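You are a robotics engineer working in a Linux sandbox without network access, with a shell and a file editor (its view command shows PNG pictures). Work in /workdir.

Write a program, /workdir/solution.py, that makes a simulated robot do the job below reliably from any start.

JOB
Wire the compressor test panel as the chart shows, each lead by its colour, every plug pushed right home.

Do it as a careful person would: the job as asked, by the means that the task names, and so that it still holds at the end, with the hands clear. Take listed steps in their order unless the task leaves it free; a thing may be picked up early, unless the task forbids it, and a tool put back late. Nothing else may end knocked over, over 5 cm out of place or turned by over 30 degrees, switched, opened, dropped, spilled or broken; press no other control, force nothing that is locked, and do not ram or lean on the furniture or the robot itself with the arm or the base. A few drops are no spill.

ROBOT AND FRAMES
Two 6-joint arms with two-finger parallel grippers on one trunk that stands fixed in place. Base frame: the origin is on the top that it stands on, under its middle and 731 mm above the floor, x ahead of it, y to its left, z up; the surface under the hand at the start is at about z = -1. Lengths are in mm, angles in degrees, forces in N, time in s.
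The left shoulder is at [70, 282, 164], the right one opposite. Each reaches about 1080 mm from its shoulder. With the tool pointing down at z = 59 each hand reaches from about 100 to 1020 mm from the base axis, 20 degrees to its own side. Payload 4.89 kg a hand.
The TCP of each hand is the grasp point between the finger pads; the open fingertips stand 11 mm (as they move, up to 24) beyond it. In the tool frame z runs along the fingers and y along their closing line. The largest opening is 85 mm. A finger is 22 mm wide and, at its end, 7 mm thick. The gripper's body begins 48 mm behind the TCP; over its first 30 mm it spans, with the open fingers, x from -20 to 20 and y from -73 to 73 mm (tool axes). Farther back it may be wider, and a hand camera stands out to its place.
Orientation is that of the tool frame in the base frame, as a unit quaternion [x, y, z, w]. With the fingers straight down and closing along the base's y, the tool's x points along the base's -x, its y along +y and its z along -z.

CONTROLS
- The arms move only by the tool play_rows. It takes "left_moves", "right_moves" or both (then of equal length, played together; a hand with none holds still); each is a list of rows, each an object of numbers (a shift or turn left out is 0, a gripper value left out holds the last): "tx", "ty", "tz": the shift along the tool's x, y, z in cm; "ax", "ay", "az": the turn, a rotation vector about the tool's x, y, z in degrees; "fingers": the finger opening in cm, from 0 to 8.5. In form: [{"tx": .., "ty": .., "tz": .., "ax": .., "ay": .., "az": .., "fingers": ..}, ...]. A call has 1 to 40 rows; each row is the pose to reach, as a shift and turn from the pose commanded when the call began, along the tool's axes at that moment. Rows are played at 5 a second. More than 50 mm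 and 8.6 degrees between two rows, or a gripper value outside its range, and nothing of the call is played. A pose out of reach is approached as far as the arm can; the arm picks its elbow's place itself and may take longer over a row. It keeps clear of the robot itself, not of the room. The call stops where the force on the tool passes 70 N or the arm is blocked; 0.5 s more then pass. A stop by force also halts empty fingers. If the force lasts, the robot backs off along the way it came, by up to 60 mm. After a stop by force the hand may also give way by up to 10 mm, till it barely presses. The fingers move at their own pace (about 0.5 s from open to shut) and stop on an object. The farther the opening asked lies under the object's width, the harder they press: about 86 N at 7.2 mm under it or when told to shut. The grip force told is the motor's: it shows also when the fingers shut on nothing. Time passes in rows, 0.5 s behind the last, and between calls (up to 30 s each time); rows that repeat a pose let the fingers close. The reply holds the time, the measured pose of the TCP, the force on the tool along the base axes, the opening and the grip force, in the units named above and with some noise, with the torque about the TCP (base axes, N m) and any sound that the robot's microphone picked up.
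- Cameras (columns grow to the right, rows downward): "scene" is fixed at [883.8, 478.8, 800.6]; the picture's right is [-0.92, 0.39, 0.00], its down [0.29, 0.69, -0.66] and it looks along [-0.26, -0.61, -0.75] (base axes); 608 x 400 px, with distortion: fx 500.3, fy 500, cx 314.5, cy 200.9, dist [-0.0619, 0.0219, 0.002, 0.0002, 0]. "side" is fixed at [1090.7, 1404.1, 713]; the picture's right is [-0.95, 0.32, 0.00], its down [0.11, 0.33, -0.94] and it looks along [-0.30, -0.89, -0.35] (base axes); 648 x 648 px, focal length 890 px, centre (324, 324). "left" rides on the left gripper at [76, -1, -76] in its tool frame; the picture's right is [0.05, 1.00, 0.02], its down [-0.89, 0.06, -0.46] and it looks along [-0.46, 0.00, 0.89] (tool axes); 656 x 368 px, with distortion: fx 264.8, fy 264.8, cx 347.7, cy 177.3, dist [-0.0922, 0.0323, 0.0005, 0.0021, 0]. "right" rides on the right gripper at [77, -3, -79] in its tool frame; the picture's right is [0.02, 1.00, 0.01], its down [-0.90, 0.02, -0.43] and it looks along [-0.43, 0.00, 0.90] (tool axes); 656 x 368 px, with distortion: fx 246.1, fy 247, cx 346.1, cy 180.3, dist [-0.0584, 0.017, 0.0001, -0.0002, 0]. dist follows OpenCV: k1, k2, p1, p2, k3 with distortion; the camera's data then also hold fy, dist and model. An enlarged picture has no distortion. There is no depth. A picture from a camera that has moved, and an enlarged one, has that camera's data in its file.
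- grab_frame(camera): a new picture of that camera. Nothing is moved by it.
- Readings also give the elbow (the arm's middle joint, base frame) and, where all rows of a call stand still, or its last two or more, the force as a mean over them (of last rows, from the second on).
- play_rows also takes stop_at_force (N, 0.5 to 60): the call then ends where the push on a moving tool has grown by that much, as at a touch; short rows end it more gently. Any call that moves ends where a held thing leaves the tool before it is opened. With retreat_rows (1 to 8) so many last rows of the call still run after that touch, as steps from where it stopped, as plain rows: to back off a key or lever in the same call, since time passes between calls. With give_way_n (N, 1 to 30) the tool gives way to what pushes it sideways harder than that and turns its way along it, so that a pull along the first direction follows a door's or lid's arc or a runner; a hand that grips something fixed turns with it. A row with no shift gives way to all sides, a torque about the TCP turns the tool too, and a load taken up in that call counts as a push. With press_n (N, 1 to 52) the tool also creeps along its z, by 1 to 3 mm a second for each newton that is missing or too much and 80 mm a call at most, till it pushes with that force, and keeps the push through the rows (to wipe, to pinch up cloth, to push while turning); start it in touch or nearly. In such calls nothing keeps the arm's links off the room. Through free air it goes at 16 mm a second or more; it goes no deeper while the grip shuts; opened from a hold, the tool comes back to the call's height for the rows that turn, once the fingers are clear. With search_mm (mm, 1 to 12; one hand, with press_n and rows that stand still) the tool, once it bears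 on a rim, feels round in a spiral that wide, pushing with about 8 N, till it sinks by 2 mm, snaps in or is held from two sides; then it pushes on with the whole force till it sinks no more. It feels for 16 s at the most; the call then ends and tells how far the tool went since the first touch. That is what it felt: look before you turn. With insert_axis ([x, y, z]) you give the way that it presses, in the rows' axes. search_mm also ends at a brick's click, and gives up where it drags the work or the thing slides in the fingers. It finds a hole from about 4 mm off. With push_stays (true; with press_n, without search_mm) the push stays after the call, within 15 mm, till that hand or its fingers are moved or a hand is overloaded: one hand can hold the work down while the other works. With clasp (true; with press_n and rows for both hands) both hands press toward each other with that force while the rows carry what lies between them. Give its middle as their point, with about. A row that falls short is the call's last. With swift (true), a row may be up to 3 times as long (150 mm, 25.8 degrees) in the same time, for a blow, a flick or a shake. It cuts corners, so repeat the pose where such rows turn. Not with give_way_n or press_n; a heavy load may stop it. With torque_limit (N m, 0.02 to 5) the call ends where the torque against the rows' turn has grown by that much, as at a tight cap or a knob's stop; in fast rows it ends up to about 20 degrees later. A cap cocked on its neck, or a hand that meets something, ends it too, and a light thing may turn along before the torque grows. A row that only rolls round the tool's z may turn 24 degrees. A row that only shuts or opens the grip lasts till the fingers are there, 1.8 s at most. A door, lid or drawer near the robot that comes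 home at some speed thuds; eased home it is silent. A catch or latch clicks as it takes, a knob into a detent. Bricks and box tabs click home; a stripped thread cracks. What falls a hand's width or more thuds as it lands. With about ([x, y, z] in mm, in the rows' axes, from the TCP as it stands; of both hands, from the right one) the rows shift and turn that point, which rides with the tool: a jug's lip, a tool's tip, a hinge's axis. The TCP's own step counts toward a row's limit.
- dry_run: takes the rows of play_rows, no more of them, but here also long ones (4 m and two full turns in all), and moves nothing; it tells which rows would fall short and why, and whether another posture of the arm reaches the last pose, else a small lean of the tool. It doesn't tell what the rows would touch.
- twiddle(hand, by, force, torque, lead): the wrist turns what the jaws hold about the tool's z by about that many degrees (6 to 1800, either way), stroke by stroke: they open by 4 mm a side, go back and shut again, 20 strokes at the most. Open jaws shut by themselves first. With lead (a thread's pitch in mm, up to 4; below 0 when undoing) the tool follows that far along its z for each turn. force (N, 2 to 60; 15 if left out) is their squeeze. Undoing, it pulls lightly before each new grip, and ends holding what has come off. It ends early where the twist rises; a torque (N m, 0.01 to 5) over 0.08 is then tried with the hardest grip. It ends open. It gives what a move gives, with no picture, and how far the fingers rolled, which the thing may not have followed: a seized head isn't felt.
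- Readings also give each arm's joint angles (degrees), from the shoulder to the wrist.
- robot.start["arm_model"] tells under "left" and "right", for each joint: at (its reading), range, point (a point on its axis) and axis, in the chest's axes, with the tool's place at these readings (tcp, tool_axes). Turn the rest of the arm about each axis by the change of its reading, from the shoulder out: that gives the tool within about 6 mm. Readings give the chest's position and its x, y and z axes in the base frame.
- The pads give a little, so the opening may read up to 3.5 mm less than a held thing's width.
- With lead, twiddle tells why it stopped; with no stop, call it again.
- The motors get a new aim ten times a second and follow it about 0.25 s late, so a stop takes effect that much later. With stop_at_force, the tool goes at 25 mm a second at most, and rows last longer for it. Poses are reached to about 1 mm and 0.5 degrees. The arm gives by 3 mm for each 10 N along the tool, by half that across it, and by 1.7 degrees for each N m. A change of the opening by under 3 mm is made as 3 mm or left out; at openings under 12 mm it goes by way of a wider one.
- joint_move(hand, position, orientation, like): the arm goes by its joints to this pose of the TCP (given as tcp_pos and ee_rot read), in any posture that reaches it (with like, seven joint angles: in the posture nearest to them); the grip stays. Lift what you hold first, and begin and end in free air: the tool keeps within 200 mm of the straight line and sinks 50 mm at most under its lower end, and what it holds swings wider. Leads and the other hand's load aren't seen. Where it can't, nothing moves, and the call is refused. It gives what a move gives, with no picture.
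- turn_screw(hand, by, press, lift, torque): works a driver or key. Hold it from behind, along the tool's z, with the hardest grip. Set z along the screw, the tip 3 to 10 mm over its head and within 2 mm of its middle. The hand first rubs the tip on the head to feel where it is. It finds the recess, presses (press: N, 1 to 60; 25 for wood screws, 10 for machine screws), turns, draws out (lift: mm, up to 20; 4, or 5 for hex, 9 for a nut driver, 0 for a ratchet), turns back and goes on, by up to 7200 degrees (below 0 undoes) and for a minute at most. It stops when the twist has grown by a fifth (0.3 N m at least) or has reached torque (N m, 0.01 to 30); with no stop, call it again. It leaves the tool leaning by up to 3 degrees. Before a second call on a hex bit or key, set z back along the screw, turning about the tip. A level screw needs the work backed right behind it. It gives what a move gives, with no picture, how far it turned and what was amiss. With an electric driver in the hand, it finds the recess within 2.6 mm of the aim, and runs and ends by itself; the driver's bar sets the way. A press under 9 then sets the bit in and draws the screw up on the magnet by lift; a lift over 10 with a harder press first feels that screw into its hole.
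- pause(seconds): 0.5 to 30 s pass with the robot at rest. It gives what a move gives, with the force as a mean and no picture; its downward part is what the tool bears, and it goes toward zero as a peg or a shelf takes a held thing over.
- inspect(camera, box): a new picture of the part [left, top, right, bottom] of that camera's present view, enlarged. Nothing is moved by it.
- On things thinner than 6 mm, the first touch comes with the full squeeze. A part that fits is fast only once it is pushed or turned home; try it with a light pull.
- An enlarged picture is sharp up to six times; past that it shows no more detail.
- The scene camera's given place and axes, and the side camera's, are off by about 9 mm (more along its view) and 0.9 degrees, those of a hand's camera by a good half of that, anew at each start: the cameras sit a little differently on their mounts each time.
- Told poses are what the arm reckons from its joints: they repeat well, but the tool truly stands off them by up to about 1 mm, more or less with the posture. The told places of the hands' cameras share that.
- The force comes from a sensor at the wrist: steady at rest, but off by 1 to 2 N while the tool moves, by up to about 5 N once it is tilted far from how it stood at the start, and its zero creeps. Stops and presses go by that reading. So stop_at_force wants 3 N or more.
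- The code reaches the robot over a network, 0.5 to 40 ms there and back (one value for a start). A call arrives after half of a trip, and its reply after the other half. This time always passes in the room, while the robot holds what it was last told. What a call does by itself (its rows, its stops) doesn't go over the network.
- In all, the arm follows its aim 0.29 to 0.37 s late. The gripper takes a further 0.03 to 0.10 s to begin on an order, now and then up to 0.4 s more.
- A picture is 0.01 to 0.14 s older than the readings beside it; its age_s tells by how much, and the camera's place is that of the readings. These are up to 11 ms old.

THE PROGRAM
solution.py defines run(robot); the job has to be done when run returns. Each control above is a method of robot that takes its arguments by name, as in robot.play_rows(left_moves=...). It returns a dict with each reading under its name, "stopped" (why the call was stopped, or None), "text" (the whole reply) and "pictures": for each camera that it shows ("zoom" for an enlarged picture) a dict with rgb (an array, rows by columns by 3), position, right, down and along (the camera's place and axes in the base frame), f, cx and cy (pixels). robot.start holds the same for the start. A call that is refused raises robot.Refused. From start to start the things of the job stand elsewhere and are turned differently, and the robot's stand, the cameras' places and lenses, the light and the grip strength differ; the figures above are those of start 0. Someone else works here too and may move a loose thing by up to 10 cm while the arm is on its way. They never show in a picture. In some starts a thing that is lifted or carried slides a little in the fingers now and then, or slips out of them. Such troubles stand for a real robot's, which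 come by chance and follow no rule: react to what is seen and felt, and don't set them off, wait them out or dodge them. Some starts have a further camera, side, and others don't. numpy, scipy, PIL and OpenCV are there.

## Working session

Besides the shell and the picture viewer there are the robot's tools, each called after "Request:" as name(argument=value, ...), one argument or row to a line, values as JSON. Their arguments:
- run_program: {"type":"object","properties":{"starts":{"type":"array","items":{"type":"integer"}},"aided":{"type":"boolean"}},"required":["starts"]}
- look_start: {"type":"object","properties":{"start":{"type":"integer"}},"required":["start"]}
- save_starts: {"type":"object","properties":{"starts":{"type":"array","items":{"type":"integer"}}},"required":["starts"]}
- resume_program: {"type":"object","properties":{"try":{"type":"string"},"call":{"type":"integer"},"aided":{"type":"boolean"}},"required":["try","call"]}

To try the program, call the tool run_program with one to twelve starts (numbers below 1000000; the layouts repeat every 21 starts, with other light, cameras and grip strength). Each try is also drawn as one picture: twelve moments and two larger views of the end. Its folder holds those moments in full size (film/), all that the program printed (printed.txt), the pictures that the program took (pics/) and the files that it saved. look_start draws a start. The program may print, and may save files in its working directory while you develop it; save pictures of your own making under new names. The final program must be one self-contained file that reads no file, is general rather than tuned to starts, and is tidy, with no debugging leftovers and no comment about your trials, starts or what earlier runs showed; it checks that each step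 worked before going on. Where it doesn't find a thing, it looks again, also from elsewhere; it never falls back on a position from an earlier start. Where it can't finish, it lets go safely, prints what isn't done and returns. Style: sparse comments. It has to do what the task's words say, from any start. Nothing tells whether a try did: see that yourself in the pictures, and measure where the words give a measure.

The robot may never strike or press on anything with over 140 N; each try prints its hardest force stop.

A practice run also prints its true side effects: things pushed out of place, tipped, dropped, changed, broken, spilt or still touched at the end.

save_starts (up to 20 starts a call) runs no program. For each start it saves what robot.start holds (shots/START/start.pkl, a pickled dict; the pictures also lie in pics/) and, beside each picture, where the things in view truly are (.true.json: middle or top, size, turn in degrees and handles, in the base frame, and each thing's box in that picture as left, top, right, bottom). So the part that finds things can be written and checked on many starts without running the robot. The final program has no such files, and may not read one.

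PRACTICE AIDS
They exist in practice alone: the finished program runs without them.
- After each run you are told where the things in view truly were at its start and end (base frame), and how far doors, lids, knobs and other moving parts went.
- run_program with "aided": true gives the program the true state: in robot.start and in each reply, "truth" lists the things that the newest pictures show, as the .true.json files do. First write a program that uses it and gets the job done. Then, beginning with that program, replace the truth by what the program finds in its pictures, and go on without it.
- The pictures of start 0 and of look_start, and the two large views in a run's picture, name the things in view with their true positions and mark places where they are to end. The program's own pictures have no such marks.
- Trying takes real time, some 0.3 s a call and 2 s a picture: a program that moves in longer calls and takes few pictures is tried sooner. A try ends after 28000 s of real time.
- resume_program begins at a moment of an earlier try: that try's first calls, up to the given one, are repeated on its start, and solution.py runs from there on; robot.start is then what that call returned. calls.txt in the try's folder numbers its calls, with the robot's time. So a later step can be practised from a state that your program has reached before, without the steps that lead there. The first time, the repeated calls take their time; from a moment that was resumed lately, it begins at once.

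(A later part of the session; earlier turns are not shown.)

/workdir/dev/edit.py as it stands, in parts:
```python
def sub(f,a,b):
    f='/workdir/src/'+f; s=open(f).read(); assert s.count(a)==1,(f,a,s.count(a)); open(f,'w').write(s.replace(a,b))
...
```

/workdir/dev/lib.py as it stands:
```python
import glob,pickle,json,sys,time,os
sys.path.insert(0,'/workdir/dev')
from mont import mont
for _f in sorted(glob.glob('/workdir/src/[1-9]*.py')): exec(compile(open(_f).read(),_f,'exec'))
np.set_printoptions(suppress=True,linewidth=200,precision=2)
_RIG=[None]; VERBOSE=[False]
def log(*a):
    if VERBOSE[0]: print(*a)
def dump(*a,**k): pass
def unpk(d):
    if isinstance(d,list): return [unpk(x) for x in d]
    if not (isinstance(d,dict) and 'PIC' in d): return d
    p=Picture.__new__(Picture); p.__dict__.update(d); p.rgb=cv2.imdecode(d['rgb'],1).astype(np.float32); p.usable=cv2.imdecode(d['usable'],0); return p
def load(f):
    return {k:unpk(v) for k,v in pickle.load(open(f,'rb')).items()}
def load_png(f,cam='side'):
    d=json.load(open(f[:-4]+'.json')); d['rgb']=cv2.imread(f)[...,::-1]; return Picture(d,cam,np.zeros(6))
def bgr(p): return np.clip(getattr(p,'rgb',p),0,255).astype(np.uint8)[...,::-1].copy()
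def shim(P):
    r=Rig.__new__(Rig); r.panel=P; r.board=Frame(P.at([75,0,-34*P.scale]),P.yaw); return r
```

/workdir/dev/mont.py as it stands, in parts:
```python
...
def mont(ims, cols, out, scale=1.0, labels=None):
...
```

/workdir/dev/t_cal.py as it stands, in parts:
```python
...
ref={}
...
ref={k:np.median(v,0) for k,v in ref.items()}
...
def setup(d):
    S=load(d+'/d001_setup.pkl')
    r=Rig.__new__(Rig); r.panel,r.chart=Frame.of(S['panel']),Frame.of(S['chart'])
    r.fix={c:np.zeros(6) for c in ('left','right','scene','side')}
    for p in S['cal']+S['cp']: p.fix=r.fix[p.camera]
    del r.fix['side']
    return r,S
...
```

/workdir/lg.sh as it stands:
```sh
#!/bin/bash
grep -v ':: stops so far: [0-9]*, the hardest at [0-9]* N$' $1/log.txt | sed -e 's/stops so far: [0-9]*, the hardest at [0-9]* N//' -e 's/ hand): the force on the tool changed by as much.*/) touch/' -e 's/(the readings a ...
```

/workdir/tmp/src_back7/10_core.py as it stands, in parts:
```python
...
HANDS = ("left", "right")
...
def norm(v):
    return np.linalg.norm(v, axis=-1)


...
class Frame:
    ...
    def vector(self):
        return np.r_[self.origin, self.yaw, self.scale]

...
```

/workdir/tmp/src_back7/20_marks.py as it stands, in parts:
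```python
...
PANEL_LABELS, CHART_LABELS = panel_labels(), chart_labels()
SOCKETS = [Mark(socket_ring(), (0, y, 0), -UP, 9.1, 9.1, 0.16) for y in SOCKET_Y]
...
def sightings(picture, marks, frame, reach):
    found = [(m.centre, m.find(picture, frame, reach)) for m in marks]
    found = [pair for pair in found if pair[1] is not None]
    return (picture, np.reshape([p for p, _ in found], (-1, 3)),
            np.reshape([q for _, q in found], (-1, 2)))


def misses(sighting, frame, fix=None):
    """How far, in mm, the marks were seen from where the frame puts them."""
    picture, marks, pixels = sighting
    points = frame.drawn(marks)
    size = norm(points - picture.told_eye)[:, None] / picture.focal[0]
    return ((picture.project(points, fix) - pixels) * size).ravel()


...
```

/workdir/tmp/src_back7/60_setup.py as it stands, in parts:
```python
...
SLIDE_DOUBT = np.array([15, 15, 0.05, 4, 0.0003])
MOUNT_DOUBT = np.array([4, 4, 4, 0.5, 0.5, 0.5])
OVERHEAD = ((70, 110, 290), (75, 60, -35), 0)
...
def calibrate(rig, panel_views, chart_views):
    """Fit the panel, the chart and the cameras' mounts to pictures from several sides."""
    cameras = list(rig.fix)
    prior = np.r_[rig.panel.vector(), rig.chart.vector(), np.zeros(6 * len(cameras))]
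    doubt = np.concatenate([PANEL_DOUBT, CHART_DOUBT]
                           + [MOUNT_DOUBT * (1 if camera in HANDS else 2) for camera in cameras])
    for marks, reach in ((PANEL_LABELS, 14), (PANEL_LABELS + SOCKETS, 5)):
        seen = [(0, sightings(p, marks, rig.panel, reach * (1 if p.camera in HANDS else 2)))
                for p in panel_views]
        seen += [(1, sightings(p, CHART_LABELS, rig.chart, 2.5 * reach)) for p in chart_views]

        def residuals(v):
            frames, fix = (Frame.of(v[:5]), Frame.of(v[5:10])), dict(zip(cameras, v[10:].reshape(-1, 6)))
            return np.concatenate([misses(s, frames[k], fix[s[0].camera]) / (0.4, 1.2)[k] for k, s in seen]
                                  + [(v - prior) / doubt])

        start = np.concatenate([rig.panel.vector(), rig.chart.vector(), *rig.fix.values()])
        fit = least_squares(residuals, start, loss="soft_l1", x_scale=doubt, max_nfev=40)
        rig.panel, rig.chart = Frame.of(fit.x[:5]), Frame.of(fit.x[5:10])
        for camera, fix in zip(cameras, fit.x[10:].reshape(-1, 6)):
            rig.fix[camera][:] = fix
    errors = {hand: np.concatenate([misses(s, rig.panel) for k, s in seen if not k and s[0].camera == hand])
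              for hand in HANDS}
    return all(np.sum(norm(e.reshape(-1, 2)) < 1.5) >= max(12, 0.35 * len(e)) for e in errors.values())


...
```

```bash
cd /workdir && ./lg.sh runs/041_start108 150 | grep -v ' push \| back \| held \| local ' | awk '$1>919' | head -70; echo; ./lg.sh runs/041_start110 130 | grep 'FAILED\|grasp\|AGAIN\|caught\|::' | awk 'NR%1==0' | cut -c1-110 | head -70
```

```text
920.4 panel 70 [ 76.46 -71.14 -0.19 1.56 -0. ]
920.4 seat C black 0.64 0.74
920.4 loose bla0.67(26,-274,-42,27)
920.4 grasp 230 black right 3 None -270.0 [ 26 -274 -42] 32 plug 39.01 [41 -9 10] 20.55
951.7 close []
951.7 FAILED a black plug is not where it was seen
955.9 panel 37 [ 0.57 -0.47 -0.1 -0.07 -0. ]
955.9 seat C black 0.66 0.61
955.9 loose bla0.37(26,-274,-43,28)
966.0 loose bla0.39(-32,159,-37,179)
988.9 seat M white 0.65 3.39
988.9 loose bla0.43(26,-276,-45,28)
988.9 AGAIN M 3.39
988.9 way 4 36 [ 79. 500. 96.51 500. 31.07]
1032.0 shut 10.19 [ 2.9 0.8 -1. ]
1057.7 way 1 14 [ 80.17 500. 67.66 500. 30.31]
1061.7 panel 37 [-0.49 0.72 -0.07 -0.04 -0. ]
1061.7 seat M white 0.65 -0.97
1061.7 loose bla0.34(26,-275,-43,29)
1071.8 seat M white 0.63 -1.31
1071.8 loose bla0.50(37,197,-21,10)
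1094.2 seat M white 0.64 -1.59
1094.2 loose bla0.43(26,-276,-45,30)
1094.2 AGAIN M -1.59
1131.1 shut 6.37 [-0.7 -0.1 -0.5]
1158.3 panel 35 [-1.22 -0.27 -0.14 0.25 -0. ]
1158.3 seat C black 0.59 0.52
1158.3 loose bla0.42(26,-276,-44,30)
1168.6 loose bla0.50(38,197,-22,10)
1191.5 loose bla0.42(27,-277,-45,30)
1191.5 grasp 329 black right 3 None -270.0 [ 27 -277 -45] 24 plug 42.62 [64 -6 3] 28.55
1223.4 close []
1223.4 FAILED a black plug is not where it was seen
1227.7 seat C black 0.54 0.87
1227.7 loose
1238.1 loose bla0.48(38,197,-20,9)
1260.0 seat C black 0.54 0.68
1260.0 loose bla0.41(39,197,-18,8)
1260.0 grasp 407 black right 3 None -270.0 [ 39 197 -18] 8 plug 142.8 [ 23 -3 -12] 20.54
1294.2 close []
1294.2 FAILED a black plug is not where it was seen
1298.5 seat C black 0.6 0.86
1298.5 loose
1307.0 loose bla0.34(37,197,-21,9)
1327.0 seat M white 0.64 3.36
1327.0 loose bla0.41(7,-209,-15,29)
1327.0 AGAIN M 3.36
1327.0 way 4 36 [ 79.2 500. 94.47 500. 31. ]
1366.4 shut 10.19 [ 2.5 1.9 -1.1]
1394.0 way 1 14 [ 80.4 500. 67.34 500. 30.3 ]
1398.0 panel 34 [-0.39 0.99 -0.05 -0.05 -0. ]
1398.0 seat C black 0.63 0.58
1398.0 seat M white 0.64 -1.21
1398.0 loose
1407.6 seat M white 0.61 -1.3
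1407.6 loose bla0.38(-30,159,-36,179)
1430.6 seat C black 0.55 0.6
1430.6 seat M white 0.62 -1.48
1430.6 loose bla0.40(3,-213,-19,25)
1430.6 AGAIN M -1.48
1469.3 shut 6.61 [ 0.3 0.7 -0.6]
1493.3 panel 33 [-1.01 -0.4 -0.03 0.24 -0. ]
1493.3 seat C black 0.6 0.84
1493.3 loose
1502.6 loose bla0.41(-31,159,-36,-178)
1525.0 seat M white 0.63 3.13
1525.0 loose bla0.41(5,-210,-14,25)
1525.0 AGAIN M 3.13
1525.0 way 2 38 [ 79.51 500. 92.77 500. 20.58]
1559.1 :: right hand out of reach, approached as far as the arm can: row 3 (row 3: the arm would meet the other arm; short by 14.0 mm and 5.0 degrees)

85.4 grasp 277 white left None 330.0 280.0 [ 62 87 -35] 0 plug 5.49 [38 0 0] 20.19
116.9 grasp 303 white left None 330.0 280.0 [ 62 87 -34] 0 plug 31.66 [37 0 0] 20.19
180.4 grasp 343 blue left None 100.0 150.0 [ 50 -100 -36] 0 plug 32.23 [35 0 0] 18.79
217.2 grasp 338 blue left None 100.0 150.0 [ 50 -100 -34] 0 plug 26.91 [35 0 0] 18.79
240.0 :: stopped in row 3 (left) touch
280.8 grasp 413 red left 1 -70.0 -70.0 [ 54 -167 -36] 0 plug 44.63 [39 0 0] 18.79
319.9 grasp 431 red left 1 -70.0 -70.0 [ 54 -169 -34] 0 plug 63.15 [38 0 0] 17.69
356.0 :: heard: snap
399.5 grasp 142 red right 4 None -70.0 [128 -70 -35] 0 plug 18.92 [-50 1 1] 20.19
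438.4 grasp 128 red right 4 None -70.0 [129 -70 -35] 0 plug 5.0 [-50 0 0] 20.19
461.4 :: heard: snap
502.1 grasp 610 black left 0 50.0 50.0 [ 41 55 -36] 0 plug 7.89 [51 0 0] 20.19
540.2 grasp 524 black left 0 50.0 50.0 [ 41 55 -34] 0 plug 7.14 [50 0 0] 20.19
575.2 :: heard: snap
582.8 grasp 200 black right 3 None 50.0 [109 32 -34] 0 plug 5.0 [-39 1 1] 20.18
597.0 grasp 176 black right 3 None 50.0 [109 32 -36] 0 plug 9.03 [-40 0 0] 20.18
637.7 :: heard: snap
643.7 grasp 407 yellow left 2 60.0 60.0 [ 54 212 -33] 8 plug 14.39 [36 -6 8] 20.19
657.7 grasp 401 yellow left 2 60.0 60.0 [ 55 212 -34] 0 plug 12.0 [36 -1 1] 18.79
691.9 :: heard: snap
699.6 grasp 127 yellow right 6 None 60.0 [ 72 45 -34] 0 plug 5.29 [-29 0 0] 20.19
712.8 grasp 126 yellow right 6 None 60.0 [ 73 45 -35] 0 plug 5.0 [-29 0 0] 20.19
734.4 :: heard: snap
740.5 grasp 285 blue right 5 150.0 150.0 [ 71 119 -34] 0 plug 5.61 [38 0 1] 20.19
752.6 grasp 299 blue right 5 150.0 150.0 [ 72 119 -35] 0 plug 19.23 [37 0 0] 20.19
785.6 :: heard: snap
791.7 grasp 128 blue right 7 None 150.0 [ 89 135 -30] 0 plug 6.75 [ 16 3 -11] 20.18
803.6 grasp 126 blue right 7 None 150.0 [ 90 134 -32] 0 plug 5.0 [ 16 3 -11] 20.18
833.3 :: heard: snap
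838.8 grasp 276 white right 8 280.0 280.0 [ 77 283 -42] 8 plug 13.94 [48 -1 1] 20.18
852.4 grasp 281 white right 8 280.0 280.0 [ 78 283 -45] 0 plug 22.07 [48 4 -3] 20.18
895.8 :: heard: snap
901.2 grasp 136 white right 9 None 280.0 [107 278 -44] 8 plug 17.38 [-14 1 4] 20.18
914.6 grasp 120 white right 9 None 280.0 [108 278 -46] 0 plug 5.0 [-15 -1 -4] 20.18
938.8 :: heard: snap
```

```bash
cd /workdir && cat src/70_work.py
```

```text
# ------------------------------------------------------ poses for the work

PITCHES = (0, 8, -6, 16, -12, 24, -20, 32)
ROUGH_PITCHES = (-30, -40, 42)
DEPTH = 5.0
STANDOFF = 5.0
TRANSIT = 400.0
TOUCHDOWN = np.array([(30, 0, TRANSIT), (30, 0, 330), (130, 0, 270), (130, 0, 160)])


def in_hand(scale, pitch):
    """Where a plug sits in the tool's frame when the hand is pitched toward its cable."""
    sin, cos = np.sin(np.radians(pitch)), np.cos(np.radians(pitch))
    way = np.array([cos, 0, sin])
    tip = (DEPTH - 11 * abs(sin)) / cos
    nose = 11 * cos + tip * sin + max(8 - pitch / 4, 4.5) if pitch >= 0 else 19 - pitch / 2.7
    ahead = nose - BODY * scale / 2 if pitch in PITCHES else 8 * np.sign(-pitch)
    return Plug(None, UP * (FINGERTIP - tip) + way * ahead, way)


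def firmly(held, scale):
    """Whether enough of the plug's body lies between the pads for a push."""
    x, _, z = held.at(np.linspace(-0.5, 0.5, 21) * BODY * scale).T
    return np.mean((np.abs(x) < 11) & (z < FINGERTIP)) > 0.25


def raised(pose, height):
    return pose + [0, 0, height, 0, 0, 0]


def outward(panel, poses, by):
    return poses + np.r_[panel.axes @ OUT * by, 0, 0, 0]


def shifted(pose, along_tool):
    return pose + np.r_[tool_axes(pose) @ along_tool, 0, 0, 0]


def rocked(pose, pivot, angle):
    """The pose turned about the closing line through a point of the tool."""
    axes = tool_axes(pose) @ rot("y", angle)
    return pose_of(shifted(pose, pivot)[:3] - axes @ pivot, axes)


def slope(way):
    return np.degrees(np.arcsin(way[2]))


def laid(rig, x, y, yaw=0):
    return Plug(None, lying_at(rig, x, y), rig.panel.axes @ rot("z", yaw) @ -OUT)


def seat(panel, socket):
    return Plug(None, panel.drawn([BODY / 2, SOCKET_Y[socket], 0]), -panel.axes @ OUT, 0.6)


def grasp_pose(plug, held, twist=0.0, roll=0.0, aside=0.0):
    """Tool poses that have the plug where held says, but for a twist, a roll and a shift aside."""
    heading = np.degrees(np.arctan2(-plug.way[1], -plug.way[0]))
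    twist, roll, aside = (values[..., None] for values in np.broadcast_arrays(twist, roll, aside))
    axes = turn((heading + twist) * UP) @ turn(roll * OUT) @ DOWN @ rot("y", slope(plug.way) + slope(held.way))
    return pose_of(plug.centre - np.einsum("...ij,...j", axes, held.centre - ACROSS * aside), axes)


def socket_pose(panel, socket, held, gap, roll):
    """Tool pose with the held plug in line with the socket, its body gap short of the face."""
    axes = panel.axes @ rot("x", roll) @ DOWN @ rot("y", slope(held.way))
    centre = panel.at([gap + BODY * panel.scale / 2, SOCKET_Y[socket] * panel.scale, 0])
    return pose_of(centre - axes @ held.centre, axes)


def ready_pose(panel, socket, held, roll):
    return shifted(socket_pose(panel, socket, held, 20, roll), -34 * UP)


def backing_poses(panel, socket):
    """Poses with the shut fingers against the panel's back behind the socket, and their costs."""
    roll, pitch, yaw, aside = np.array(list(itertools.product(
        range(-60, 61, 10), range(-32, 17, 8), range(-120, 121, 30), range(-24, 25, 8)))).T
    axes = turn(np.c_[roll, pitch, 0 * yaw]) @ turn(np.outer(yaw, UP)) @ DOWN
    outline = finger_outline(0)
    fingers, links = (outline[part] @ axes.transpose(0, 2, 1) for part in (outline[:, 2] > -12, outline[:, 2] < -12))
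    places = np.outer(3 - FINGERTIP * axes[:, 2, 2], UP)
    foremost = np.where((fingers + places[:, None])[..., 2] < PANEL_TOP * panel.scale + 2, fingers[..., 0], -np.inf)
    touching = foremost > foremost.max(1, keepdims=True) - 1
    places[:, 1] = (SOCKET_Y[socket] + aside) * panel.scale - np.average(fingers[..., 1], 1, touching)
    block = np.abs(BLOCK_Y - SOCKET_Y[socket]).argmin()
    places[:, 0] = -BLOCK_DEPTH[block] * panel.scale - foremost.max(1)
    fits = ((np.abs(SOCKET_Y[socket] + aside - BLOCK_Y[block]) < BLOCK_HALF[block] - 6)
            & (panel_distance(panel.at(places[:, None] + links), panel).min(1) > 1.5))
    costs = (0.1 * aside ** 2 + 2e-4 * aside ** 4 + 0.03 * (roll ** 2 + pitch ** 2) + 2 * np.maximum(pitch, 0)
             + 40 * axes[:, 0, 1] ** 2)
    return pose_of(panel.at(places), panel.axes @ axes)[fits], costs[fits]


def way_behind(panel, back):
    """Waypoints from over the panel down to just behind it."""
    return [outward(panel, raised(back, z), x) for x, z in ((8, 55), (-STANDOFF, 35), (-STANDOFF, 15), (-STANDOFF, 0))]


def fingers_at(pose, opening):
    return pose[:3] + finger_outline(opening) @ tool_axes(pose).T


def finger_room(panel, socket, held, roll):
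    """How far the fingers are from the panel once the plug is home."""
    return panel_distance(fingers_at(socket_pose(panel, socket, held, 0, roll), GIRTH * panel.scale), panel).min()


def plan_push(rig, hand, socket, held, neighbours=(), failed=()):
    """Cost, the pushing hand's roll and the other hand's pose behind the panel for a socket."""
    panel, best = rig.panel, (np.inf, None, None)
    poses, costs = backing_poses(panel, socket)
    for pose in failed:
        costs += 300 * np.maximum(1 - norm((poses - pose) * [0.5, 0.5, 0.5, 0.5, 1, 1]) / 25, 0)
    for roll in -SIDE[hand] * np.array([10, 0, 20, 30, 40, -10]):
        push = [socket_pose(panel, socket, held, gap, roll) for gap in (-2, 18)]
        push.append(ready_pose(panel, socket, held, roll))
        fingers = panel.local(fingers_at(push[0], GIRTH * panel.scale + 4))[:, 1:] / panel.scale
        squeeze = sum(max(7 - norm(fingers - [SOCKET_Y[k], 0]).min(), 0) for k in neighbours)
        own = (0.06 * roll ** 2 + 12 * squeeze ** 2 + crowding(rig.room(hand, push).min(), 4)
               + crowding(10 * finger_room(panel, socket, held, roll), 5))
        if own < best[0]:
            index, cost = rig.choose(OTHER[hand], outward(panel, poses, -STANDOFF), costs,
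                                     outward(panel, push, -STANDOFF), 3, 4, best[0] - own, rise=35)
            if index is not None:
                best = (own + cost, roll, poses[index])
    return best


class Clutter:
    """What lies in the way of fingers that come down: known plugs, and edges in the views."""

    def __init__(self, views, heights, plugs, scale):
        self.views, self.heights = views, np.array(heights)
        along, radii = np.array([(17, 2), (14, 2), (8, 5.3), (4, 5), (0, 5), (-4, 5), (-8, 5.3),
                                 (-14, 3), (-18, 2), (-22, 1.5), (-26, 1.5)]).T * scale
        self.balls = np.reshape([plug.at(along) for plug in plugs], (-1, 3))
        self.radii = np.tile(radii, len(plugs))

    def cost(self, pose, opening):
        soles = finger_soles(opening)
        points = pose[:3] + soles @ tool_axes(pose).T
        near = norm(self.balls - pose[:3]) < 80
        offsets = points[:, None] - self.balls[near]
        offsets[..., 2] = np.maximum(offsets[..., 2], 0)
        sunk = np.max(self.radii[near] + 2 - norm(offsets), initial=0)
        caught = np.all(np.abs((self.balls[near] - pose[:3]) @ tool_axes(pose)) < (12, opening / 2, 30), 1).any()
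        columns = points[soles[:, 2] > 10, None] + self.heights[:, None] * UP
        return 14 * sunk ** 2 + 300 * caught + 3 * occupied(self.views, columns).max(1).sum()


def plan_grasp(rig, hand, thing, girth, pitch, clutter, failed, bound):
    """Cost, pose and opening of the freest grasp with this pitch, or None if it costs over bound."""
    turns = np.array(list(itertools.product(range(-40, 41, 10), (0, -8, 8))))
    gaps = np.array(list(itertools.product((4, 2.6, 1.5), repeat=2)))
    options, best = [], None
    for back in (0, 4, -3):
        held = in_hand(rig.panel.scale, pitch)
        held.centre = held.at(back)
        poses = grasp_pose(thing, held, turns[:, :1], turns[:, 1:], (gaps[:, 1] - gaps[:, 0]) / 2)
        room = np.minimum(rig.room(hand, poses[:, 0]), rig.room(hand, raised(poses[:, 0], 45)))
        costs = 8 * abs(back) + np.abs(turns) @ [1.2, 9] + 0.03 * turns[:, 0] ** 2 + crowding(room, 3)
        costs = costs[:, None] + np.sum(40 / gaps ** 2, 1)
        for pose in failed:
            costs += 250 * np.maximum(1 - norm((poses - pose) * [1, 1, 1, 0.3, 0.3, 0.3]) / 25, 0)
        openings = girth * rig.panel.scale + 22 * np.tan(np.radians(np.abs(turns[:, :1]))) + gaps.sum(1)
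        options += zip(costs.ravel(), poses.reshape(-1, 6), openings.ravel())
    for cost, pose, opening in sorted(options, key=lambda option: option[0])[:150]:
        if cost >= bound:
            break
        soles = pose[:3] + finger_soles(opening) @ tool_axes(pose).T
        lift = max(np.max(rig.ground(soles, 2.5) - soles[:, 2]) + 0.5, 0)
        pose = raised(pose, lift)
        cost += 2 * crowding(8 * panel_distance(fingers_at(pose, opening), rig.panel).min(), 8)
        cost += 15 * lift ** 2 if lift < 3 else np.inf
        if cost < bound and (cost := cost + clutter.cost(pose, opening)) < bound:
            best, bound = (cost, pose, opening), cost - 5
    return best


def hover_poses(rig, hand, plug, grasp):
    """Two poses to look at the plug from: a little aside, and nearly straight above it."""
    options = np.array(list(itertools.product((-55, -25), (0, 55, -55), (-105, -140), *[range(-36, 37, 12)] * 2)))
    poses = np.c_[0 * options[:, :3], np.full(len(options), grasp[3]), options[:, 3:]]
    poses[:, :3] = plug.centre + np.einsum("nij,nj->ni", tool_axes(poses), options[:, :3])
    eyes = poses[:, :3] + tool_axes(poses) @ rig.mount[hand][0]
    costs = (options[:, :3] @ [1, 0, -1] + 0.1 * norm(options[:, 3:]) ** 2
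             + np.maximum(40 - rig.panel.local(eyes)[:, 0], 0))
    above, _ = rig.choose(hand, poses, costs + 2 * np.abs(options[:, 1]), least=3)
    if above is None:
        raise Failed(f"no place to look at a {plug.colour} plug from")
    baseline = 200 * norm(np.cross(unit(eyes - plug.centre), unit(eyes[above] - plug.centre)))
    aside, _ = rig.choose(hand, poses, costs + 3 * np.abs(baseline - 55), least=3)
    return poses[aside], poses[above]


def carrying_poses(rig, hand, points):
    """Poses that dangle a lead over points (x, y, height), leaning as the reach needs, and their costs."""
    leans = np.array(list(itertools.product(range(-45, 46, 15), (0, -15, -30))))
    axes = rig.panel.axes @ turn(leans[:, 1:] * ACROSS) @ turn(leans[:, :1] * OUT) @ DOWN
    offsets = pose_of((DEPTH - FINGERTIP) * axes[:, :, 2] + 0.7 * leans[:, 1:] * UP, axes)
    poses = np.concatenate([offsets + np.r_[lying_at(rig, x, y) + UP * z, 0, 0, 0] for x, y, z in points])
    room = np.minimum(rig.room(hand, poses), rig.room(hand, raised(poses, 20)))
    costs = crowding(room, 6).reshape(len(points), -1) + leans ** 2 @ [0.02, 0.08]
    return poses.reshape(*costs.shape, 6)[range(len(points)), costs.argmin(1)], costs.min(1)


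def waiting_pose(rig, hand, goal, others):
    """A pose near goal that is clear of all the other hand's poses."""
    side, level = SIDE[hand], rig.panel.origin[2]
    poses = np.array([(x, side * y, level + z, *goal[3:] * [1, share, share]) for x, y, z, share in
                      itertools.product(range(200, 561, 60), range(-120, 601, 45), (145, 225, 325), (0, 1))])
    over_work = np.abs(rig.panel.local(poses[:, :3])[:, 1]) < 400
    poses = np.r_[[goal], poses[over_work | (poses[:, 2] > level + 300)]]
    index, _ = rig.choose(hand, poses, 0.3 * norm(poses - goal), others, 4, 15)
    if index is None:
        raise Failed(f"no place to wait for the {hand} hand")
    return poses[index]


def elbow_room(rig, hand, poses):
    """Clearance of each pose from the other arm, once that is out of the way."""
    other = OTHER[hand]
    waits = np.array([(x, SIDE[other] * y, rig.panel.origin[2] + 325, 0, 0, 0)
                      for x in (260, 500) for y in (150, 375, 600)])
    return np.max([rig.apart(hand, poses, wait) for wait in waits[np.argsort(-rig.room(other, waits))[:4]]], 0) - 15
```

```bash
cd /workdir/dev && cat > t_cal2.py <<'EOF'
from t_cal import *
d=glob.glob('/workdir/runs/'+sys.argv[1])[0]
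r,S=setup(d); k=int(d.split('start')[1])%21
print('start err',r.panel.vector()-ref[k])
for p in S['cal']:
    s=sightings(p,PANEL_LABELS,r.panel,14*(1 if p.camera in HANDS else 2))
    print(p.camera,len(s[1]))
    for m,e in zip(s[1],misses(s,r.panel).reshape(-1,2)): print('    ',m[:2],e.round(1),end='')
    print()
mont([bgr(p) for p in S['cal']],4,'/workdir/tmp/m.png',0.5,[p.camera for p in S['cal']])
EOF
python t_cal2.py '041_start106'
```

```text
start err [ 4.85  3.99 -5.    0.13 -0.07]
left 5
     [-24.1 149.8] [-14.    4.7]     [-11.1  52. ] [-5.3  3.5]     [-11.1  77.8] [-7.3  3.4]     [-11.1 103.7] [-9.2  3.3]     [-11.1 149.8] [-13.5   3.6]
left 3
     [-11.1 -48.5] [1.9 4.5]     [-11.1 -22.1] [-0.1  3.9]     [-11.1   3.8] [-1.9  3.6]
right 6
     [ -24.1 -122.2] [1.6 1.6]     [ -11.1 -147.9] [2.5 1.5]     [ -11.1 -121.9] [1.8 1.1]     [-11.1 -96.2] [1.1 1. ]     [-11.1 -48.5] [0.3 0.8]     [-11.1 -22.1] [-0.   0.5]
right 4
     [-11.1 -22.1] [-0.1  0.5]     [-11.1   3.8] [-0.4  0.4]     [-11.1  52. ] [-1.2  0.2]     [-11.1  77.8] [-1.5  0.2]
left 5
     [-24.1 149.8] [2.6 2.6]     [-11.1  52. ] [ 2.7 -2.2]     [-11.1  77.8] [ 2.5 -1.4]     [-11.1 103.7] [ 2.3 -0.5]     [-11.1 149.8] [1.9 2.2]
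left 1
     [-11.1   3.8] [ 3.  -3.7]
right 0

right 2
     [-11.1 -22.1] [-12.2   1.8]     [-11.1   3.8] [-12.1   1.8]
left 1
     [-11.1 149.8] [-5.   9.1]
left 0

right 3
     [ -11.1 -147.9] [-14.3   8.8]     [ -11.1 -121.9] [-10.6   8.1]     [-11.1 -96.2] [-7.6  7.4]
right 0

scene 9
     [ -11.1 -147.9] [10.4  4.6]     [ -11.1 -121.9] [8.7 6. ]     [-11.1 -96.2] [7.2 7.5]     [-11.1 -48.5] [ 4.9 10. ]     [-11.1 -22.1] [ 3.5 11.1]     [-11.1   3.8] [ 2.3 12.2]     [-11.1  77.8] [-0.8 15.6]     [-11.1 103.7] [-1.7 16.5]     [-11.1 149.8] [22.9 -5.8]
```

View /workdir/tmp/m.png

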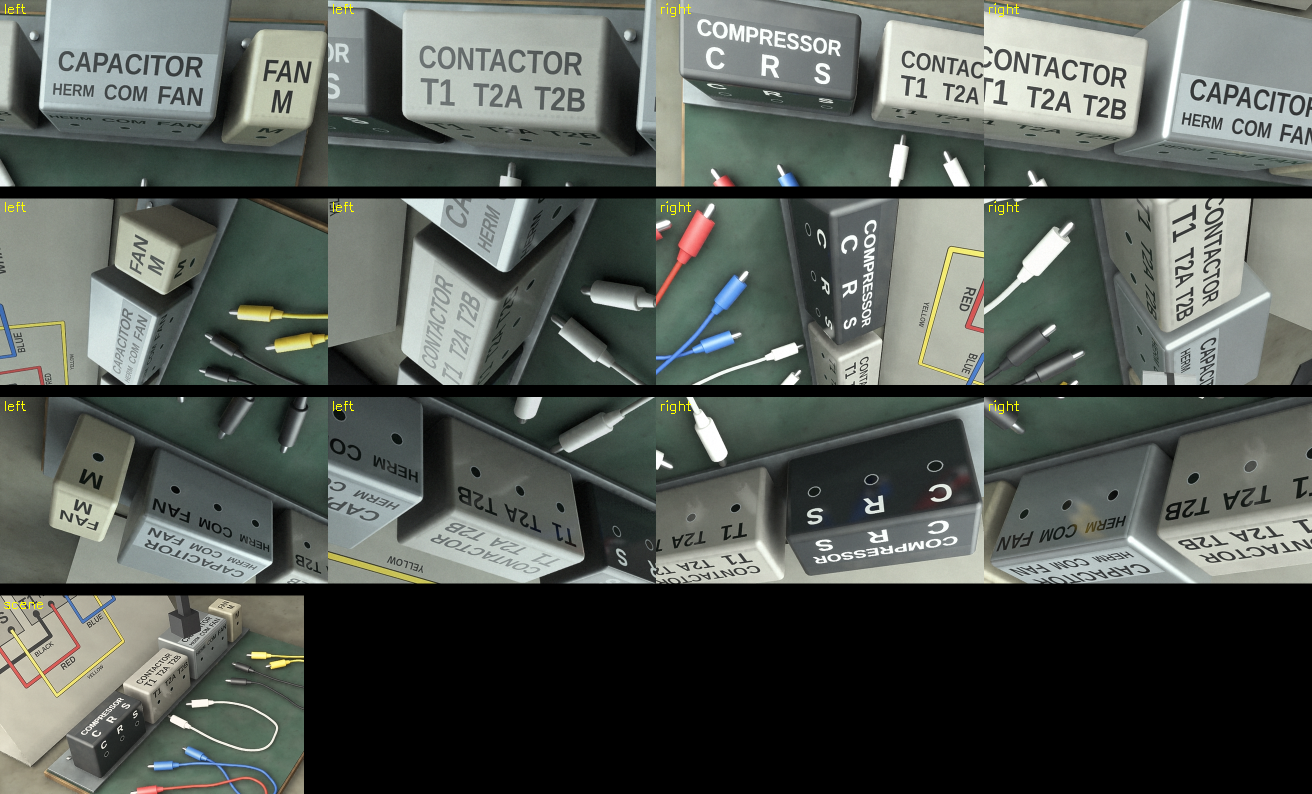

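```bash
cd /workdir/dev && cat edit.py && python - <<'EOF'
from edit import *
f='/workdir/src/60_setup.py'
s=open(f).read()
s=s.replace("""    for marks, reach in ((PANEL_LABELS, 14), (PANEL_LABELS + SOCKETS, 5)):
""","""    for reach, grain in ((18, 1.5), (14, 0.6), (7, 0.4), (4, 0.4)):
        marks = PANEL_LABELS + SOCKETS * (reach < 10)
""")
s=s.replace("""        seen += [(1, sightings(p, CHART_LABELS, rig.chart, 2.5 * reach)) for p in chart_views]
""","""        seen += [(1, sightings(p, CHART_LABELS, rig.chart, 5 + 1.7 * reach)) for p in chart_views]
""")
s=s.replace("""            return np.concatenate([misses(s, frames[k], fix[s[0].camera]) / (0.4, 1.2)[k] for k, s in seen]
                                  + [(v - prior) / doubt])
""","""            offsets = np.concatenate([misses(s, frames[k], fix[s[0].camera]) / (1, 3)[k] for k, s in seen])
            return np.r_[np.arcsinh(offsets / grain), (v - prior) / doubt]
""")
s=s.replace("""least_squares(residuals, start, loss="soft_l1", x_scale=doubt, max_nfev=40)""","""least_squares(residuals, start, x_scale=doubt, max_nfev=40)""")
s=s.replace("""    return all(np.sum(norm(e.reshape(-1, 2)) < 1.5) >= max(12, 0.35 * len(e)) for e in errors.values())
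""","""    log('  marks', [(int(np.sum(norm(e.reshape(-1, 2)) < 1.2)), len(e) // 2) for e in errors.values()], rig.fix['left'], rig.fix['right'])  #D
    return all(np.sum(norm(e.reshape(-1, 2)) < 1.2) >= max(16, 0.4 * len(e))
               and norm(rig.fix[hand] / MOUNT_DOUBT) < 6 for hand, e in errors.items())
""")
open(f,'w').write(s)
EOF
sed -i 's/^if __name__==.__main__.:$/if __name__=="__main__":\n  VERBOSE[0]=True/' t_cal.py; python t_cal.py '041*' '03[5789]*' | paste - - | sed -e 's/  */ /g' -e 's/\] \[.*\]\t/] /' | cut -c1-220
```

```text
def sub(f,a,b):
    f='/workdir/src/'+f; s=open(f).read(); assert s.count(a)==1,(f,a,s.count(a)); open(f,'w').write(s.replace(a,b))
def between(f,a,b,new):
    f='/workdir/src/'+f; s=open(f).read(); i=s.index(a); j=s.index(b,i) if b else len(s); open(f,'w').write(s[:i]+new+s[j:])
 marks [(35, 35), (39, 39)] 041_104 20 True err [ 0.7 -0. 0.5 -0.2] L [ 4. 2.4 4.3 -0.1 0.1 0.5] R [ 3.4 -3.5 -3.1 0.3 -0.7 0.4] [(9, 6, 232), (7, 15, 246), (10, 27, 284), (6, 27, 284)] 2s
 marks [(39, 39), (41, 41)] 041_106 1 True err [-0.4 -0.4 -1.2 0. ] L [-5.7 -2.1 -5.6 0.1 0.1 0.2] R [ -5.5 -1.9 -17.5 -0.2 0.1 -0. ] [(11, 38, 218), (6, 16, 274), (5, 21, 318), (4, 21, 318)] 2s
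 marks [(37, 37), (42, 42)] 041_107 2 True err [ 0.7 -0.6 1.1 -0.1] L [ 2.6 0.5 0.7 -0.1 -0.2 0.2] R [-0. 0. -1. 0.1 -0.6 -0. ] [(12, 2, 220), (8, 7, 220), (8, 15, 262), (5, 15, 262)] 2s
 marks [(38, 38), (32, 32)] 041_108 3 True err [ 0.2 -0.2 -0.2 0.1] L [ -0.3 2.3 -10.1 0.1 0.4 0.2] R [-1. 5.3 7.1 0.4 0.4 -0.3] [(9, 8, 226), (6, 13, 242), (6, 18, 278), (5, 18, 278)] 2s
 marks [(38, 38), (37, 37)] 041_110 5 True err [-0.1 0.2 -0.6 0.2] L [-1.1 -4.7 4.3 0.2 0.7 -0.4] R [-1.9 -1.6 -2.1 0.2 0.6 -0.5] [(12, 13, 244), (7, 10, 256), (8, 16, 300), (5, 16, 300)] 2s
 marks [(37, 37), (38, 38)] 041_113 8 True err [-0.1 1. 1.3 -0. ] L [ 1.5 4.2 -4. 0.5 0.6 0.1] R [ 3.5 5.7 5.3 -0.3 -0.5 0.2] [(9, 5, 208), (6, 9, 254), (6, 14, 292), (5, 14, 292)] 2s
 marks [(36, 36), (39, 39)] 041_116 11 True err [-0.5 0.5 -1. 0. ] L [ 6.4 -6.9 4.2 -0.3 -0.1 -0.1] R [ 1.1 5.9 -2.3 -0. -0.1 0.1] [(10, 21, 214), (5, 26, 230), (5, 12, 266), (4, 12, 266)] 2s
 marks [(43, 43), (31, 31)] 041_118 13 True err [-0.5 0.1 -0.3 0. ] L [-1.1 1.3 4.3 0.2 0.1 0.4] R [ 5.8 4.4 0.6 0.1 0.2 -0.2] [(10, 4, 270), (5, 7, 274), (5, 12, 296), (4, 12, 296)] 2s
 marks [(34, 34), (39, 39)] 041_119 14 True err [0.3 0.2 0.4 0. ] L [-0.5 0.2 1.9 -0.9 -0.2 -0.4] R [-2.3 3. 3.1 0.5 0.5 0.4] [(13, 4, 220), (5, 7, 224), (6, 11, 252), (4, 11, 252)] 2s
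 marks [(42, 42), (24, 24)] 041_120 15 True err [-1.5 0.6 1.5 -0.3] L [ 3.6 2.4 -6. -0. 0.6 0.5] R [ 3.6 -8.4 8.7 0.2 0.3 0.3] [(10, 26, 224), (5, 12, 258), (5, 16, 294), (4, 16, 294)] 2s
 marks [(44, 44), (39, 39)] 041_122 17 True err [ 0.3 0. -0.2 0.1] L [ 2.1 4. -1.2 -0.2 0.1 0.1] R [-0.2 2.9 2.7 0.6 0. -0. ] [(10, 11, 250), (5, 6, 260), (5, 10, 302), (4, 10, 304)] 2s
 marks [(43, 43), (39, 39)] 041_123 18 True err [-0.4 -0.5 -2.7 -0.4] L [ 1.9 3.6 -6.4 -0. -0.1 0.6] R [-5. 1.4 -6. 0.3 -0.3 0.1] [(11, 14, 244), (9, 16, 276), (8, 26, 322), (6, 26, 322)] 2s
 marks [(42, 42), (40, 40)] 035_49 7 True err [-0.5 -0.2 0.6 -0. ] L [ 2.1 1.2 -2.4 0.1 0.1 0.3] R [-0.7 1.2 -2.7 -0.2 0.3 -0.2] [(11, 3, 250), (5, 6, 256), (5, 9, 300), (4, 9, 300)] 2s
 marks [(40, 40), (30, 30)] 035_54 12 True err [-0.3 0.2 -0. 0. ] L [-1.3 2.4 1.7 0.3 -0.3 -0.1] R [-2.6 1.1 -9.6 0. 0.8 -0.5] [(8, 7, 252), (6, 14, 268), (6, 20, 288), (5, 20, 288)] 2s
 marks [(37, 37), (41, 41)] 035_58 16 True err [-0. -0.4 0. 0. ] L [ 0.8 -6.3 5.3 0. 0.1 0.1] R [ 0.1 1.1 -7.5 0.5 -0. -0.3] [(9, 22, 222), (5, 8, 234), (6, 12, 278), (4, 11, 278)] 2s
 marks [(39, 39), (36, 36)] 035_59 17 True err [-0.2 -0.1 0.1 0. ] L [-2.5 -0.6 2.9 -0.1 -0.3 0.1] R [-1. 0.9 2.6 0.3 -0.2 -0.1] [(13, 1, 248), (5, 4, 248), (5, 7, 300), (5, 7, 298)] 2s
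 marks [(38, 38), (33, 33)] 035_69 6 True err [ 0.4 -0.2 -0.2 -0. ] L [ 0. 5.2 -5.5 0.1 0.2 0.4] R [ 3.5 -0.5 0.9 0.2 0.4 0.4] [(9, 3, 260), (6, 6, 266), (5, 10, 300), (5, 10, 298)] 2s
 marks [(45, 45), (40, 40)] 035_81 18 True err [ 0.3 0.4 1.8 -0.1] L [ 1.1 -5.1 17.5 -0.1 -0.4 0.1] R [ 1.4 -0.9 3.2 1.1 0.2 -0.4] [(12, 19, 212), (8, 23, 268), (7, 30, 320), (5, 30, 320)] 2s
 marks [(42, 42), (38, 38)] 037_42 0 True err [ 0.1 -0.1 -0.1 0. ] L [ 1.7 5.2 -1.5 -0.3 0.2 -0.4] R [ 0.5 -4.5 1.9 -0. 0.2 -0.3] [(8, 15, 222), (5, 7, 232), (6, 11, 278), (5, 11, 276)] 2s
 marks [(40, 40), (30, 30)] 037_54 12 True err [-0.4 0.1 -0.1 -0. ] L [-1.3 2.5 1.8 0.3 -0.3 -0.1] R [-2.4 1.3 -9.5 0.1 0.8 -0.5] [(8, 7, 252), (6, 14, 268), (6, 21, 288), (5, 21, 288)] 2s
 marks [(36, 36), (40, 40)] 037_61 19 True err [-0.2 0. -1.1 -0. ] L [ 5. 1.7 0.8 -0.3 0.4 0.2] R [-4.9 -1.2 0.3 -0. -0.3 0.1] [(12, 4, 218), (6, 7, 230), (5, 11, 268), (5, 11, 268)] 2s
 marks [(38, 38), (33, 33)] 037_67 4 True err [ 0. -0.5 -0.6 -0.1] L [ 0.5 -0.6 2.2 -0.1 -0.1 0.3] R [-0.2 4.9 7.5 0.1 -0.1 -0.4] [(9, 14, 258), (5, 8, 256), (6, 13, 272), (5, 13, 272)] 2s
 marks [(36, 36), (36, 36)] 037_70 7 True err [ 0.2 0. -0.2 0.1] L [1.5 3.3 4.6 0.1 0.2 0. ] R [ 1.8 -4.1 12.1 -0.6 0.1 0.1] [(9, 6, 244), (6, 10, 250), (6, 14, 284), (4, 14, 284)] 2s
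 marks [(38, 38), (37, 37)] 037_72 9 True err [-0.2 -0. -1.5 -0.2] L [ 3.4 -4.1 -5.3 0.1 -0.2 0.1] R [ 0.7 -2.9 5.7 0.1 -0. 0.3] [(9, 21, 230), (6, 9, 238), (7, 16, 276), (5, 16, 276)] 2s
 marks [(39, 39), (39, 39)] 037_73 10 True err [-0.4 0. -0.4 -0. ] L [-1.2 0.1 5.1 0.9 0. -0. ] R [ 1.2 3.6 -2.9 0.4 -0.3 0.3] [(8, 8, 250), (6, 14, 256), (6, 11, 300), (5, 11, 300)] 2s
 marks [(37, 37), (28, 28)] 037_76 13 True err [ 0. -0.6 0.5 0. ] L [ 0.2 -2.7 -4.8 0.4 -0.1 0.1] R [ 2.3 4.2 -8.7 -0.1 0.4 -0.5] [(9, 31, 244), (6, 10, 264), (5, 15, 282), (4, 15, 282)] 2s
 marks [(35, 35), (26, 26)] 037_78 15 True err [ 0.2 -0.3 0.9 0.1] L [ 3.3 -4.9 3.2 0.6 0.2 0.6] R [ -0. 1.5 -11.5 0. 0. -0.6] [(11, 20, 230), (6, 13, 252), (6, 18, 274), (5, 18, 274)] 2s
 marks [(34, 34), (39, 39)] 038_85 1 True err [ 0.7 0.3 0.3 -0.3] L [-0.9 -1.6 0.6 0.4 -0.6 -0.3] R [ -3.9 -0.3 -11.1 -0.1 -0.4 0.2] [(9, 24, 232), (6, 11, 248), (8, 19, 300), (5, 19, 300)] 2s
 marks [(37, 37), (37, 37)] 038_86 2 True err [0.3 0.3 0. 0.1] L [ 2.8 -5.2 0.3 -0.1 0. 0.1] R [ 3.2 -0. -7.7 0.4 -0.5 0.2] [(12, 10, 238), (5, 7, 244), (5, 10, 282), (4, 10, 282)] 2s
 marks [(37, 37), (36, 36)] 038_87 3 True err [ 0.6 -0.2 0.7 0.2] L [-3.1 -4.3 5.4 0. 0.4 -0.1] R [-0.3 -6.3 -2.3 0.4 0. -0.7] [(9, 26, 210), (6, 14, 240), (6, 21, 282), (5, 14, 280)] 2s
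 marks [(37, 37), (40, 40)] 038_89 5 True err [ 0.7 -0.1 1. -0.5] L [ 5.4 2.9 7.8 0.1 -0.4 0.8] R [ 1.4 2.4 -8.9 -0. -0.6 0.4] [(9, 9, 260), (8, 18, 272), (11, 31, 312), (7, 31, 312)] 2s
 marks [(42, 42), (38, 38)] 038_92 8 True err [-0.7 -0.7 0.2 0.1] L [ 0.8 2.4 -2.4 -0.3 0.4 0.2] R [-3.4 -3.8 -6.9 -0.1 -0.5 0.2] [(9, 5, 266), (5, 7, 272), (5, 11, 318), (4, 11, 318)] 2s
 marks [(38, 38), (41, 41)] 038_95 11 True err [-0.3 -0.1 -0.3 -0.1] L [-5.6 -1.9 5.5 0.2 -0.5 0. ] R [ -1.7 -6.1 -13.6 0.3 0.1 -0.2] [(10, 34, 218), (6, 13, 236), (5, 16, 278), (4, 16, 278)] 2s
 marks [(35, 35), (29, 29)] 038_97 13 True err [ 0.1 0. -0.5 -0.1] L [ 0.4 5.3 0.8 -0. -0.3 0.3] R [-1.6 3.7 0. -0.3 0.1 0.1] [(8, 3, 258), (6, 5, 262), (6, 8, 276), (4, 8, 276)] 2s
 marks [(38, 38), (40, 40)] 038_98 14 True err [-0.3 -0.2 -0.3 0.1] L [-5.2 2. -2.6 -0. 0.1 -0.2] R [-3.9 -0.9 5.7 -0.5 -0.1 0.3] [(8, 5, 256), (5, 8, 260), (6, 12, 304), (4, 12, 304)] 2s
 marks [(39, 39), (29, 29)] 038_99 15 True err [-0.9 -0.1 -0.2 -0.1] L [-0.6 0.6 -5.5 0. -0.3 -0.2] R [-4.8 0.4 -2.9 0.4 -0.4 0.5] [(9, 9, 252), (6, 15, 262), (7, 21, 284), (5, 21, 284)] 2s
 marks [(35, 35), (36, 36)] 039_100 16 True err [0.7 0.3 0.3 0.1] L [-2.2 2.4 10.2 0.1 -0.5 -0.5] R [ 0.9 0.3 2.7 0.1 -0. -0.2] [(9, 5, 238), (5, 8, 244), (6, 11, 284), (4, 11, 284)] 2s
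 marks [(47, 47), (36, 36)] 039_101 17 True err [-0.6 0.2 -1.9 0.3] L [-1.7 0.2 -6.3 -0. 0.4 0.3] R [ -0.5 -5.8 -12. 0.7 0.2 0. ] [(12, 37, 250), (7, 19, 264), (8, 29, 326), (7, 29, 328)] 2s
 marks [(33, 33), (34, 34)] 039_102 18 True err [ 0. -0.1 0.4 -0.1] L [ 1.5 -2.8 6.9 0. 0. -0.2] R [-1.3 -3.2 -0.5 -0.4 -0.1 0.4] [(9, 2, 214), (5, 5, 214), (6, 8, 250), (5, 8, 252)] 2s
 marks [(39, 39), (40, 40)] 039_103 19 True err [ 0. -0.1 0.1 0.4] L [-3.1 2.8 -2.2 0.2 0.5 -0.7] R [-1.2 -6. 0.9 0.3 -0.2 -0.3] [(8, 5, 260), (6, 18, 262), (6, 13, 304), (5, 13, 304)] 2s
 marks [(40, 40), (39, 39)] 039_105 0 True err [-0.7 -0.7 -1. -0.1] L [-1. -2.5 -1.5 0.2 -0. 0.1] R [-3.4 -2.1 -2. 0.1 -0.3 0.3] [(11, 22, 224), (5, 4, 226), (5, 8, 270), (5, 8, 270)] 2s
 marks [(36, 36), (26, 26)] 039_109 4 True err [ 0. 0.2 -0.8 0.1] L [ 4. 1.4 7.7 0.1 0.1 -0.3] R [ 0.3 -2.3 -5.1 -0.4 0.1 -0.2] [(8, 13, 222), (5, 7, 222), (6, 10, 244), (4, 10, 244)] 2s
 marks [(36, 36), (36, 36)] 039_111 6 True err [1.1 0.6 0.6 0. ] L [ 0.9 5.8 -1.5 -0.5 0.7 -0. ] R [-4.5 0.6 3.6 0.4 0.7 0.2] [(10, 9, 218), (6, 17, 252), (6, 14, 290), (5, 14, 292)] 2s
 marks [(37, 37), (42, 42)] 039_112 7 True err [ 0.4 0.5 -0.2 -0. ] L [-2.6 0.5 1.2 0.1 -0.4 0.2] R [-1.5 -0.5 -6.9 0.3 -0.4 -0.5] [(8, 4, 266), (5, 7, 266), (5, 11, 310), (5, 11, 310)] 2s
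 marks [(36, 36), (33, 33)] 039_114 9 True err [-0.1 -0.3 -0.4 0. ] L [ 1.3 4.8 -7.6 0.2 0.1 -0. ] R [ 2. 2.9 -3.2 0.3 0.1 -0.4] [(10, 3, 266), (6, 7, 266), (5, 11, 294), (5, 11, 294)] 2s
 marks [(41, 41), (41, 41)] 039_115 10 True err [-0.1 -0. -0.1 -0.1] L [-0.4 5.4 1. -0. 0.1 0.4] R [ 0.2 4.8 -0. 0.3 -0.2 0.2] [(8, 2, 240), (6, 5, 246), (7, 10, 284), (5, 10, 286)] 2s
 marks [(43, 43), (32, 32)] 039_117 12 True err [-0.2 -0.4 0.7 -0.2] L [-1.8 -0.3 -7.1 0.2 -0.1 -0. ] R [-0.4 -2. -1.1 0.2 -0.2 -0.2] [(10, 4, 234), (6, 7, 244), (7, 11, 266), (5, 11, 266)] 2s
 marks [(36, 36), (35, 35)] 039_20 20 True err [-0.7 0.1 -0.5 0.3] L [-5.2 1. 8. 0.2 -0.5 -0.3] R [ 3.6 -0.6 -1.1 -0.1 -0.5 -0.4] [(10, 5, 252), (5, 7, 252), (6, 11, 284), (4, 11, 284)] 2s
```

```bash
cd /workdir/dev && python - <<'EOF'
from edit import *
sub('60_setup.py',"MOUNT_DOUBT = np.array([4, 4, 4, 0.5, 0.5, 0.5])","MOUNT_DOUBT = np.array([4, 4, 7.5, 0.5, 0.5, 0.5])")
EOF
python t_cal.py '041*' '03[5789]*' | paste - - | sed -e 's/  */ /g' -e 's/\] \[.*\]\t/] /' -e 's/\[(.\{20,\}$//' > ../tmp/cal.txt;  python t_cal.py '041*' '03[5789]*' | grep -v marks | python -c "
import sys,re,numpy as np
R=[];
for l in sys.stdin:
    g=re.findall(r'\[([^\]\(]*)\]',l); R.append(np.concatenate([np.array(x.split(),float) for x in g[:3]])); 
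    if 'True' not in l: print(l)
R=np.array(R); np.set_printoptions(precision=2,suppress=True,linewidth=200); print(R.std(0)); print(np.abs(R).max(0))"; cat t_det.py
```

```text
[0.49 0.34 0.73 0.18 2.8  3.37 5.59 0.28 0.33 0.3  2.62 3.42 6.52 0.32 0.37 0.32]
[ 1.5  1.   2.1  0.6  6.4  6.9 18.   0.9  0.7  0.8  5.8  8.4 18.5  1.1  0.8  0.7]
from lib import *
from multiprocessing import Pool
cv2.setNumThreads(1)
def truths(views):
    out=[]
    for v in views:
        for t in (v.truth['things'] if isinstance(v.truth,dict) else v.truth or []):
            if 'plug' in t['name'] and not any(norm(p.centre-t['centre'])<3 for p in out):
                a=np.radians(t.get('yaw',0)+90); p=Plug(t['name'].split()[0],np.array(t['centre']),np.array([np.cos(a),np.sin(a),0]),0.8); p.tilt=t.get('tilt'); out.append(p)
    return out
def one(f):
    d=load(f); P=Frame.of(d['panel']); t=time.time()
    vs=[View(v,P.at([80,0,-34])+ACROSS*(v.told_eye[1]-P.origin[1]),P.scale) for v in d['views']]
    T=truths(d['views']); K=[q for q in T if P.local(q.centre)[0]<25 and abs(P.local(q.centre)[2])<5]; T=[q for q in T if q not in K]
    ps=find_plugs(vs,shim(P),K); out=[f.split('/')[-2][4:]+f.split('/')[-1][:4],'%.1fs'%(time.time()-t)]; good=[]; fp=[]
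    for p in ps:
        q=min(T+K,key=lambda q:norm(q.centre-p.centre)); e=p.at(0.7)-q.centre
        if norm(e)<5 and q.colour==p.colour and abs(unit(p.way[:2])@q.way[:2])>0.97: good.append((round(float(p.score),2),p.colour))
        else: fp.append('%s%.2f@%d,%d,%d(e%d)'%(p.colour[:3],p.score,*P.local(p.centre),norm(e)))
    return ' '.join(map(str,out+sorted(good)[:2]+['FP']+fp[:3]+['MISS']+[(q.colour,P.local(q.centre).round()) for q in T if min([99]+[norm(q.centre-p.centre) for p in ps])>5]))
if __name__=='__main__':
    fs=[f for a in sys.argv[2:] for f in sorted(glob.glob(f'/workdir/runs/{a}*survey.pkl'))][::int(sys.argv[1])]
    for r in Pool(2).imap(one,fs): print(r)
```

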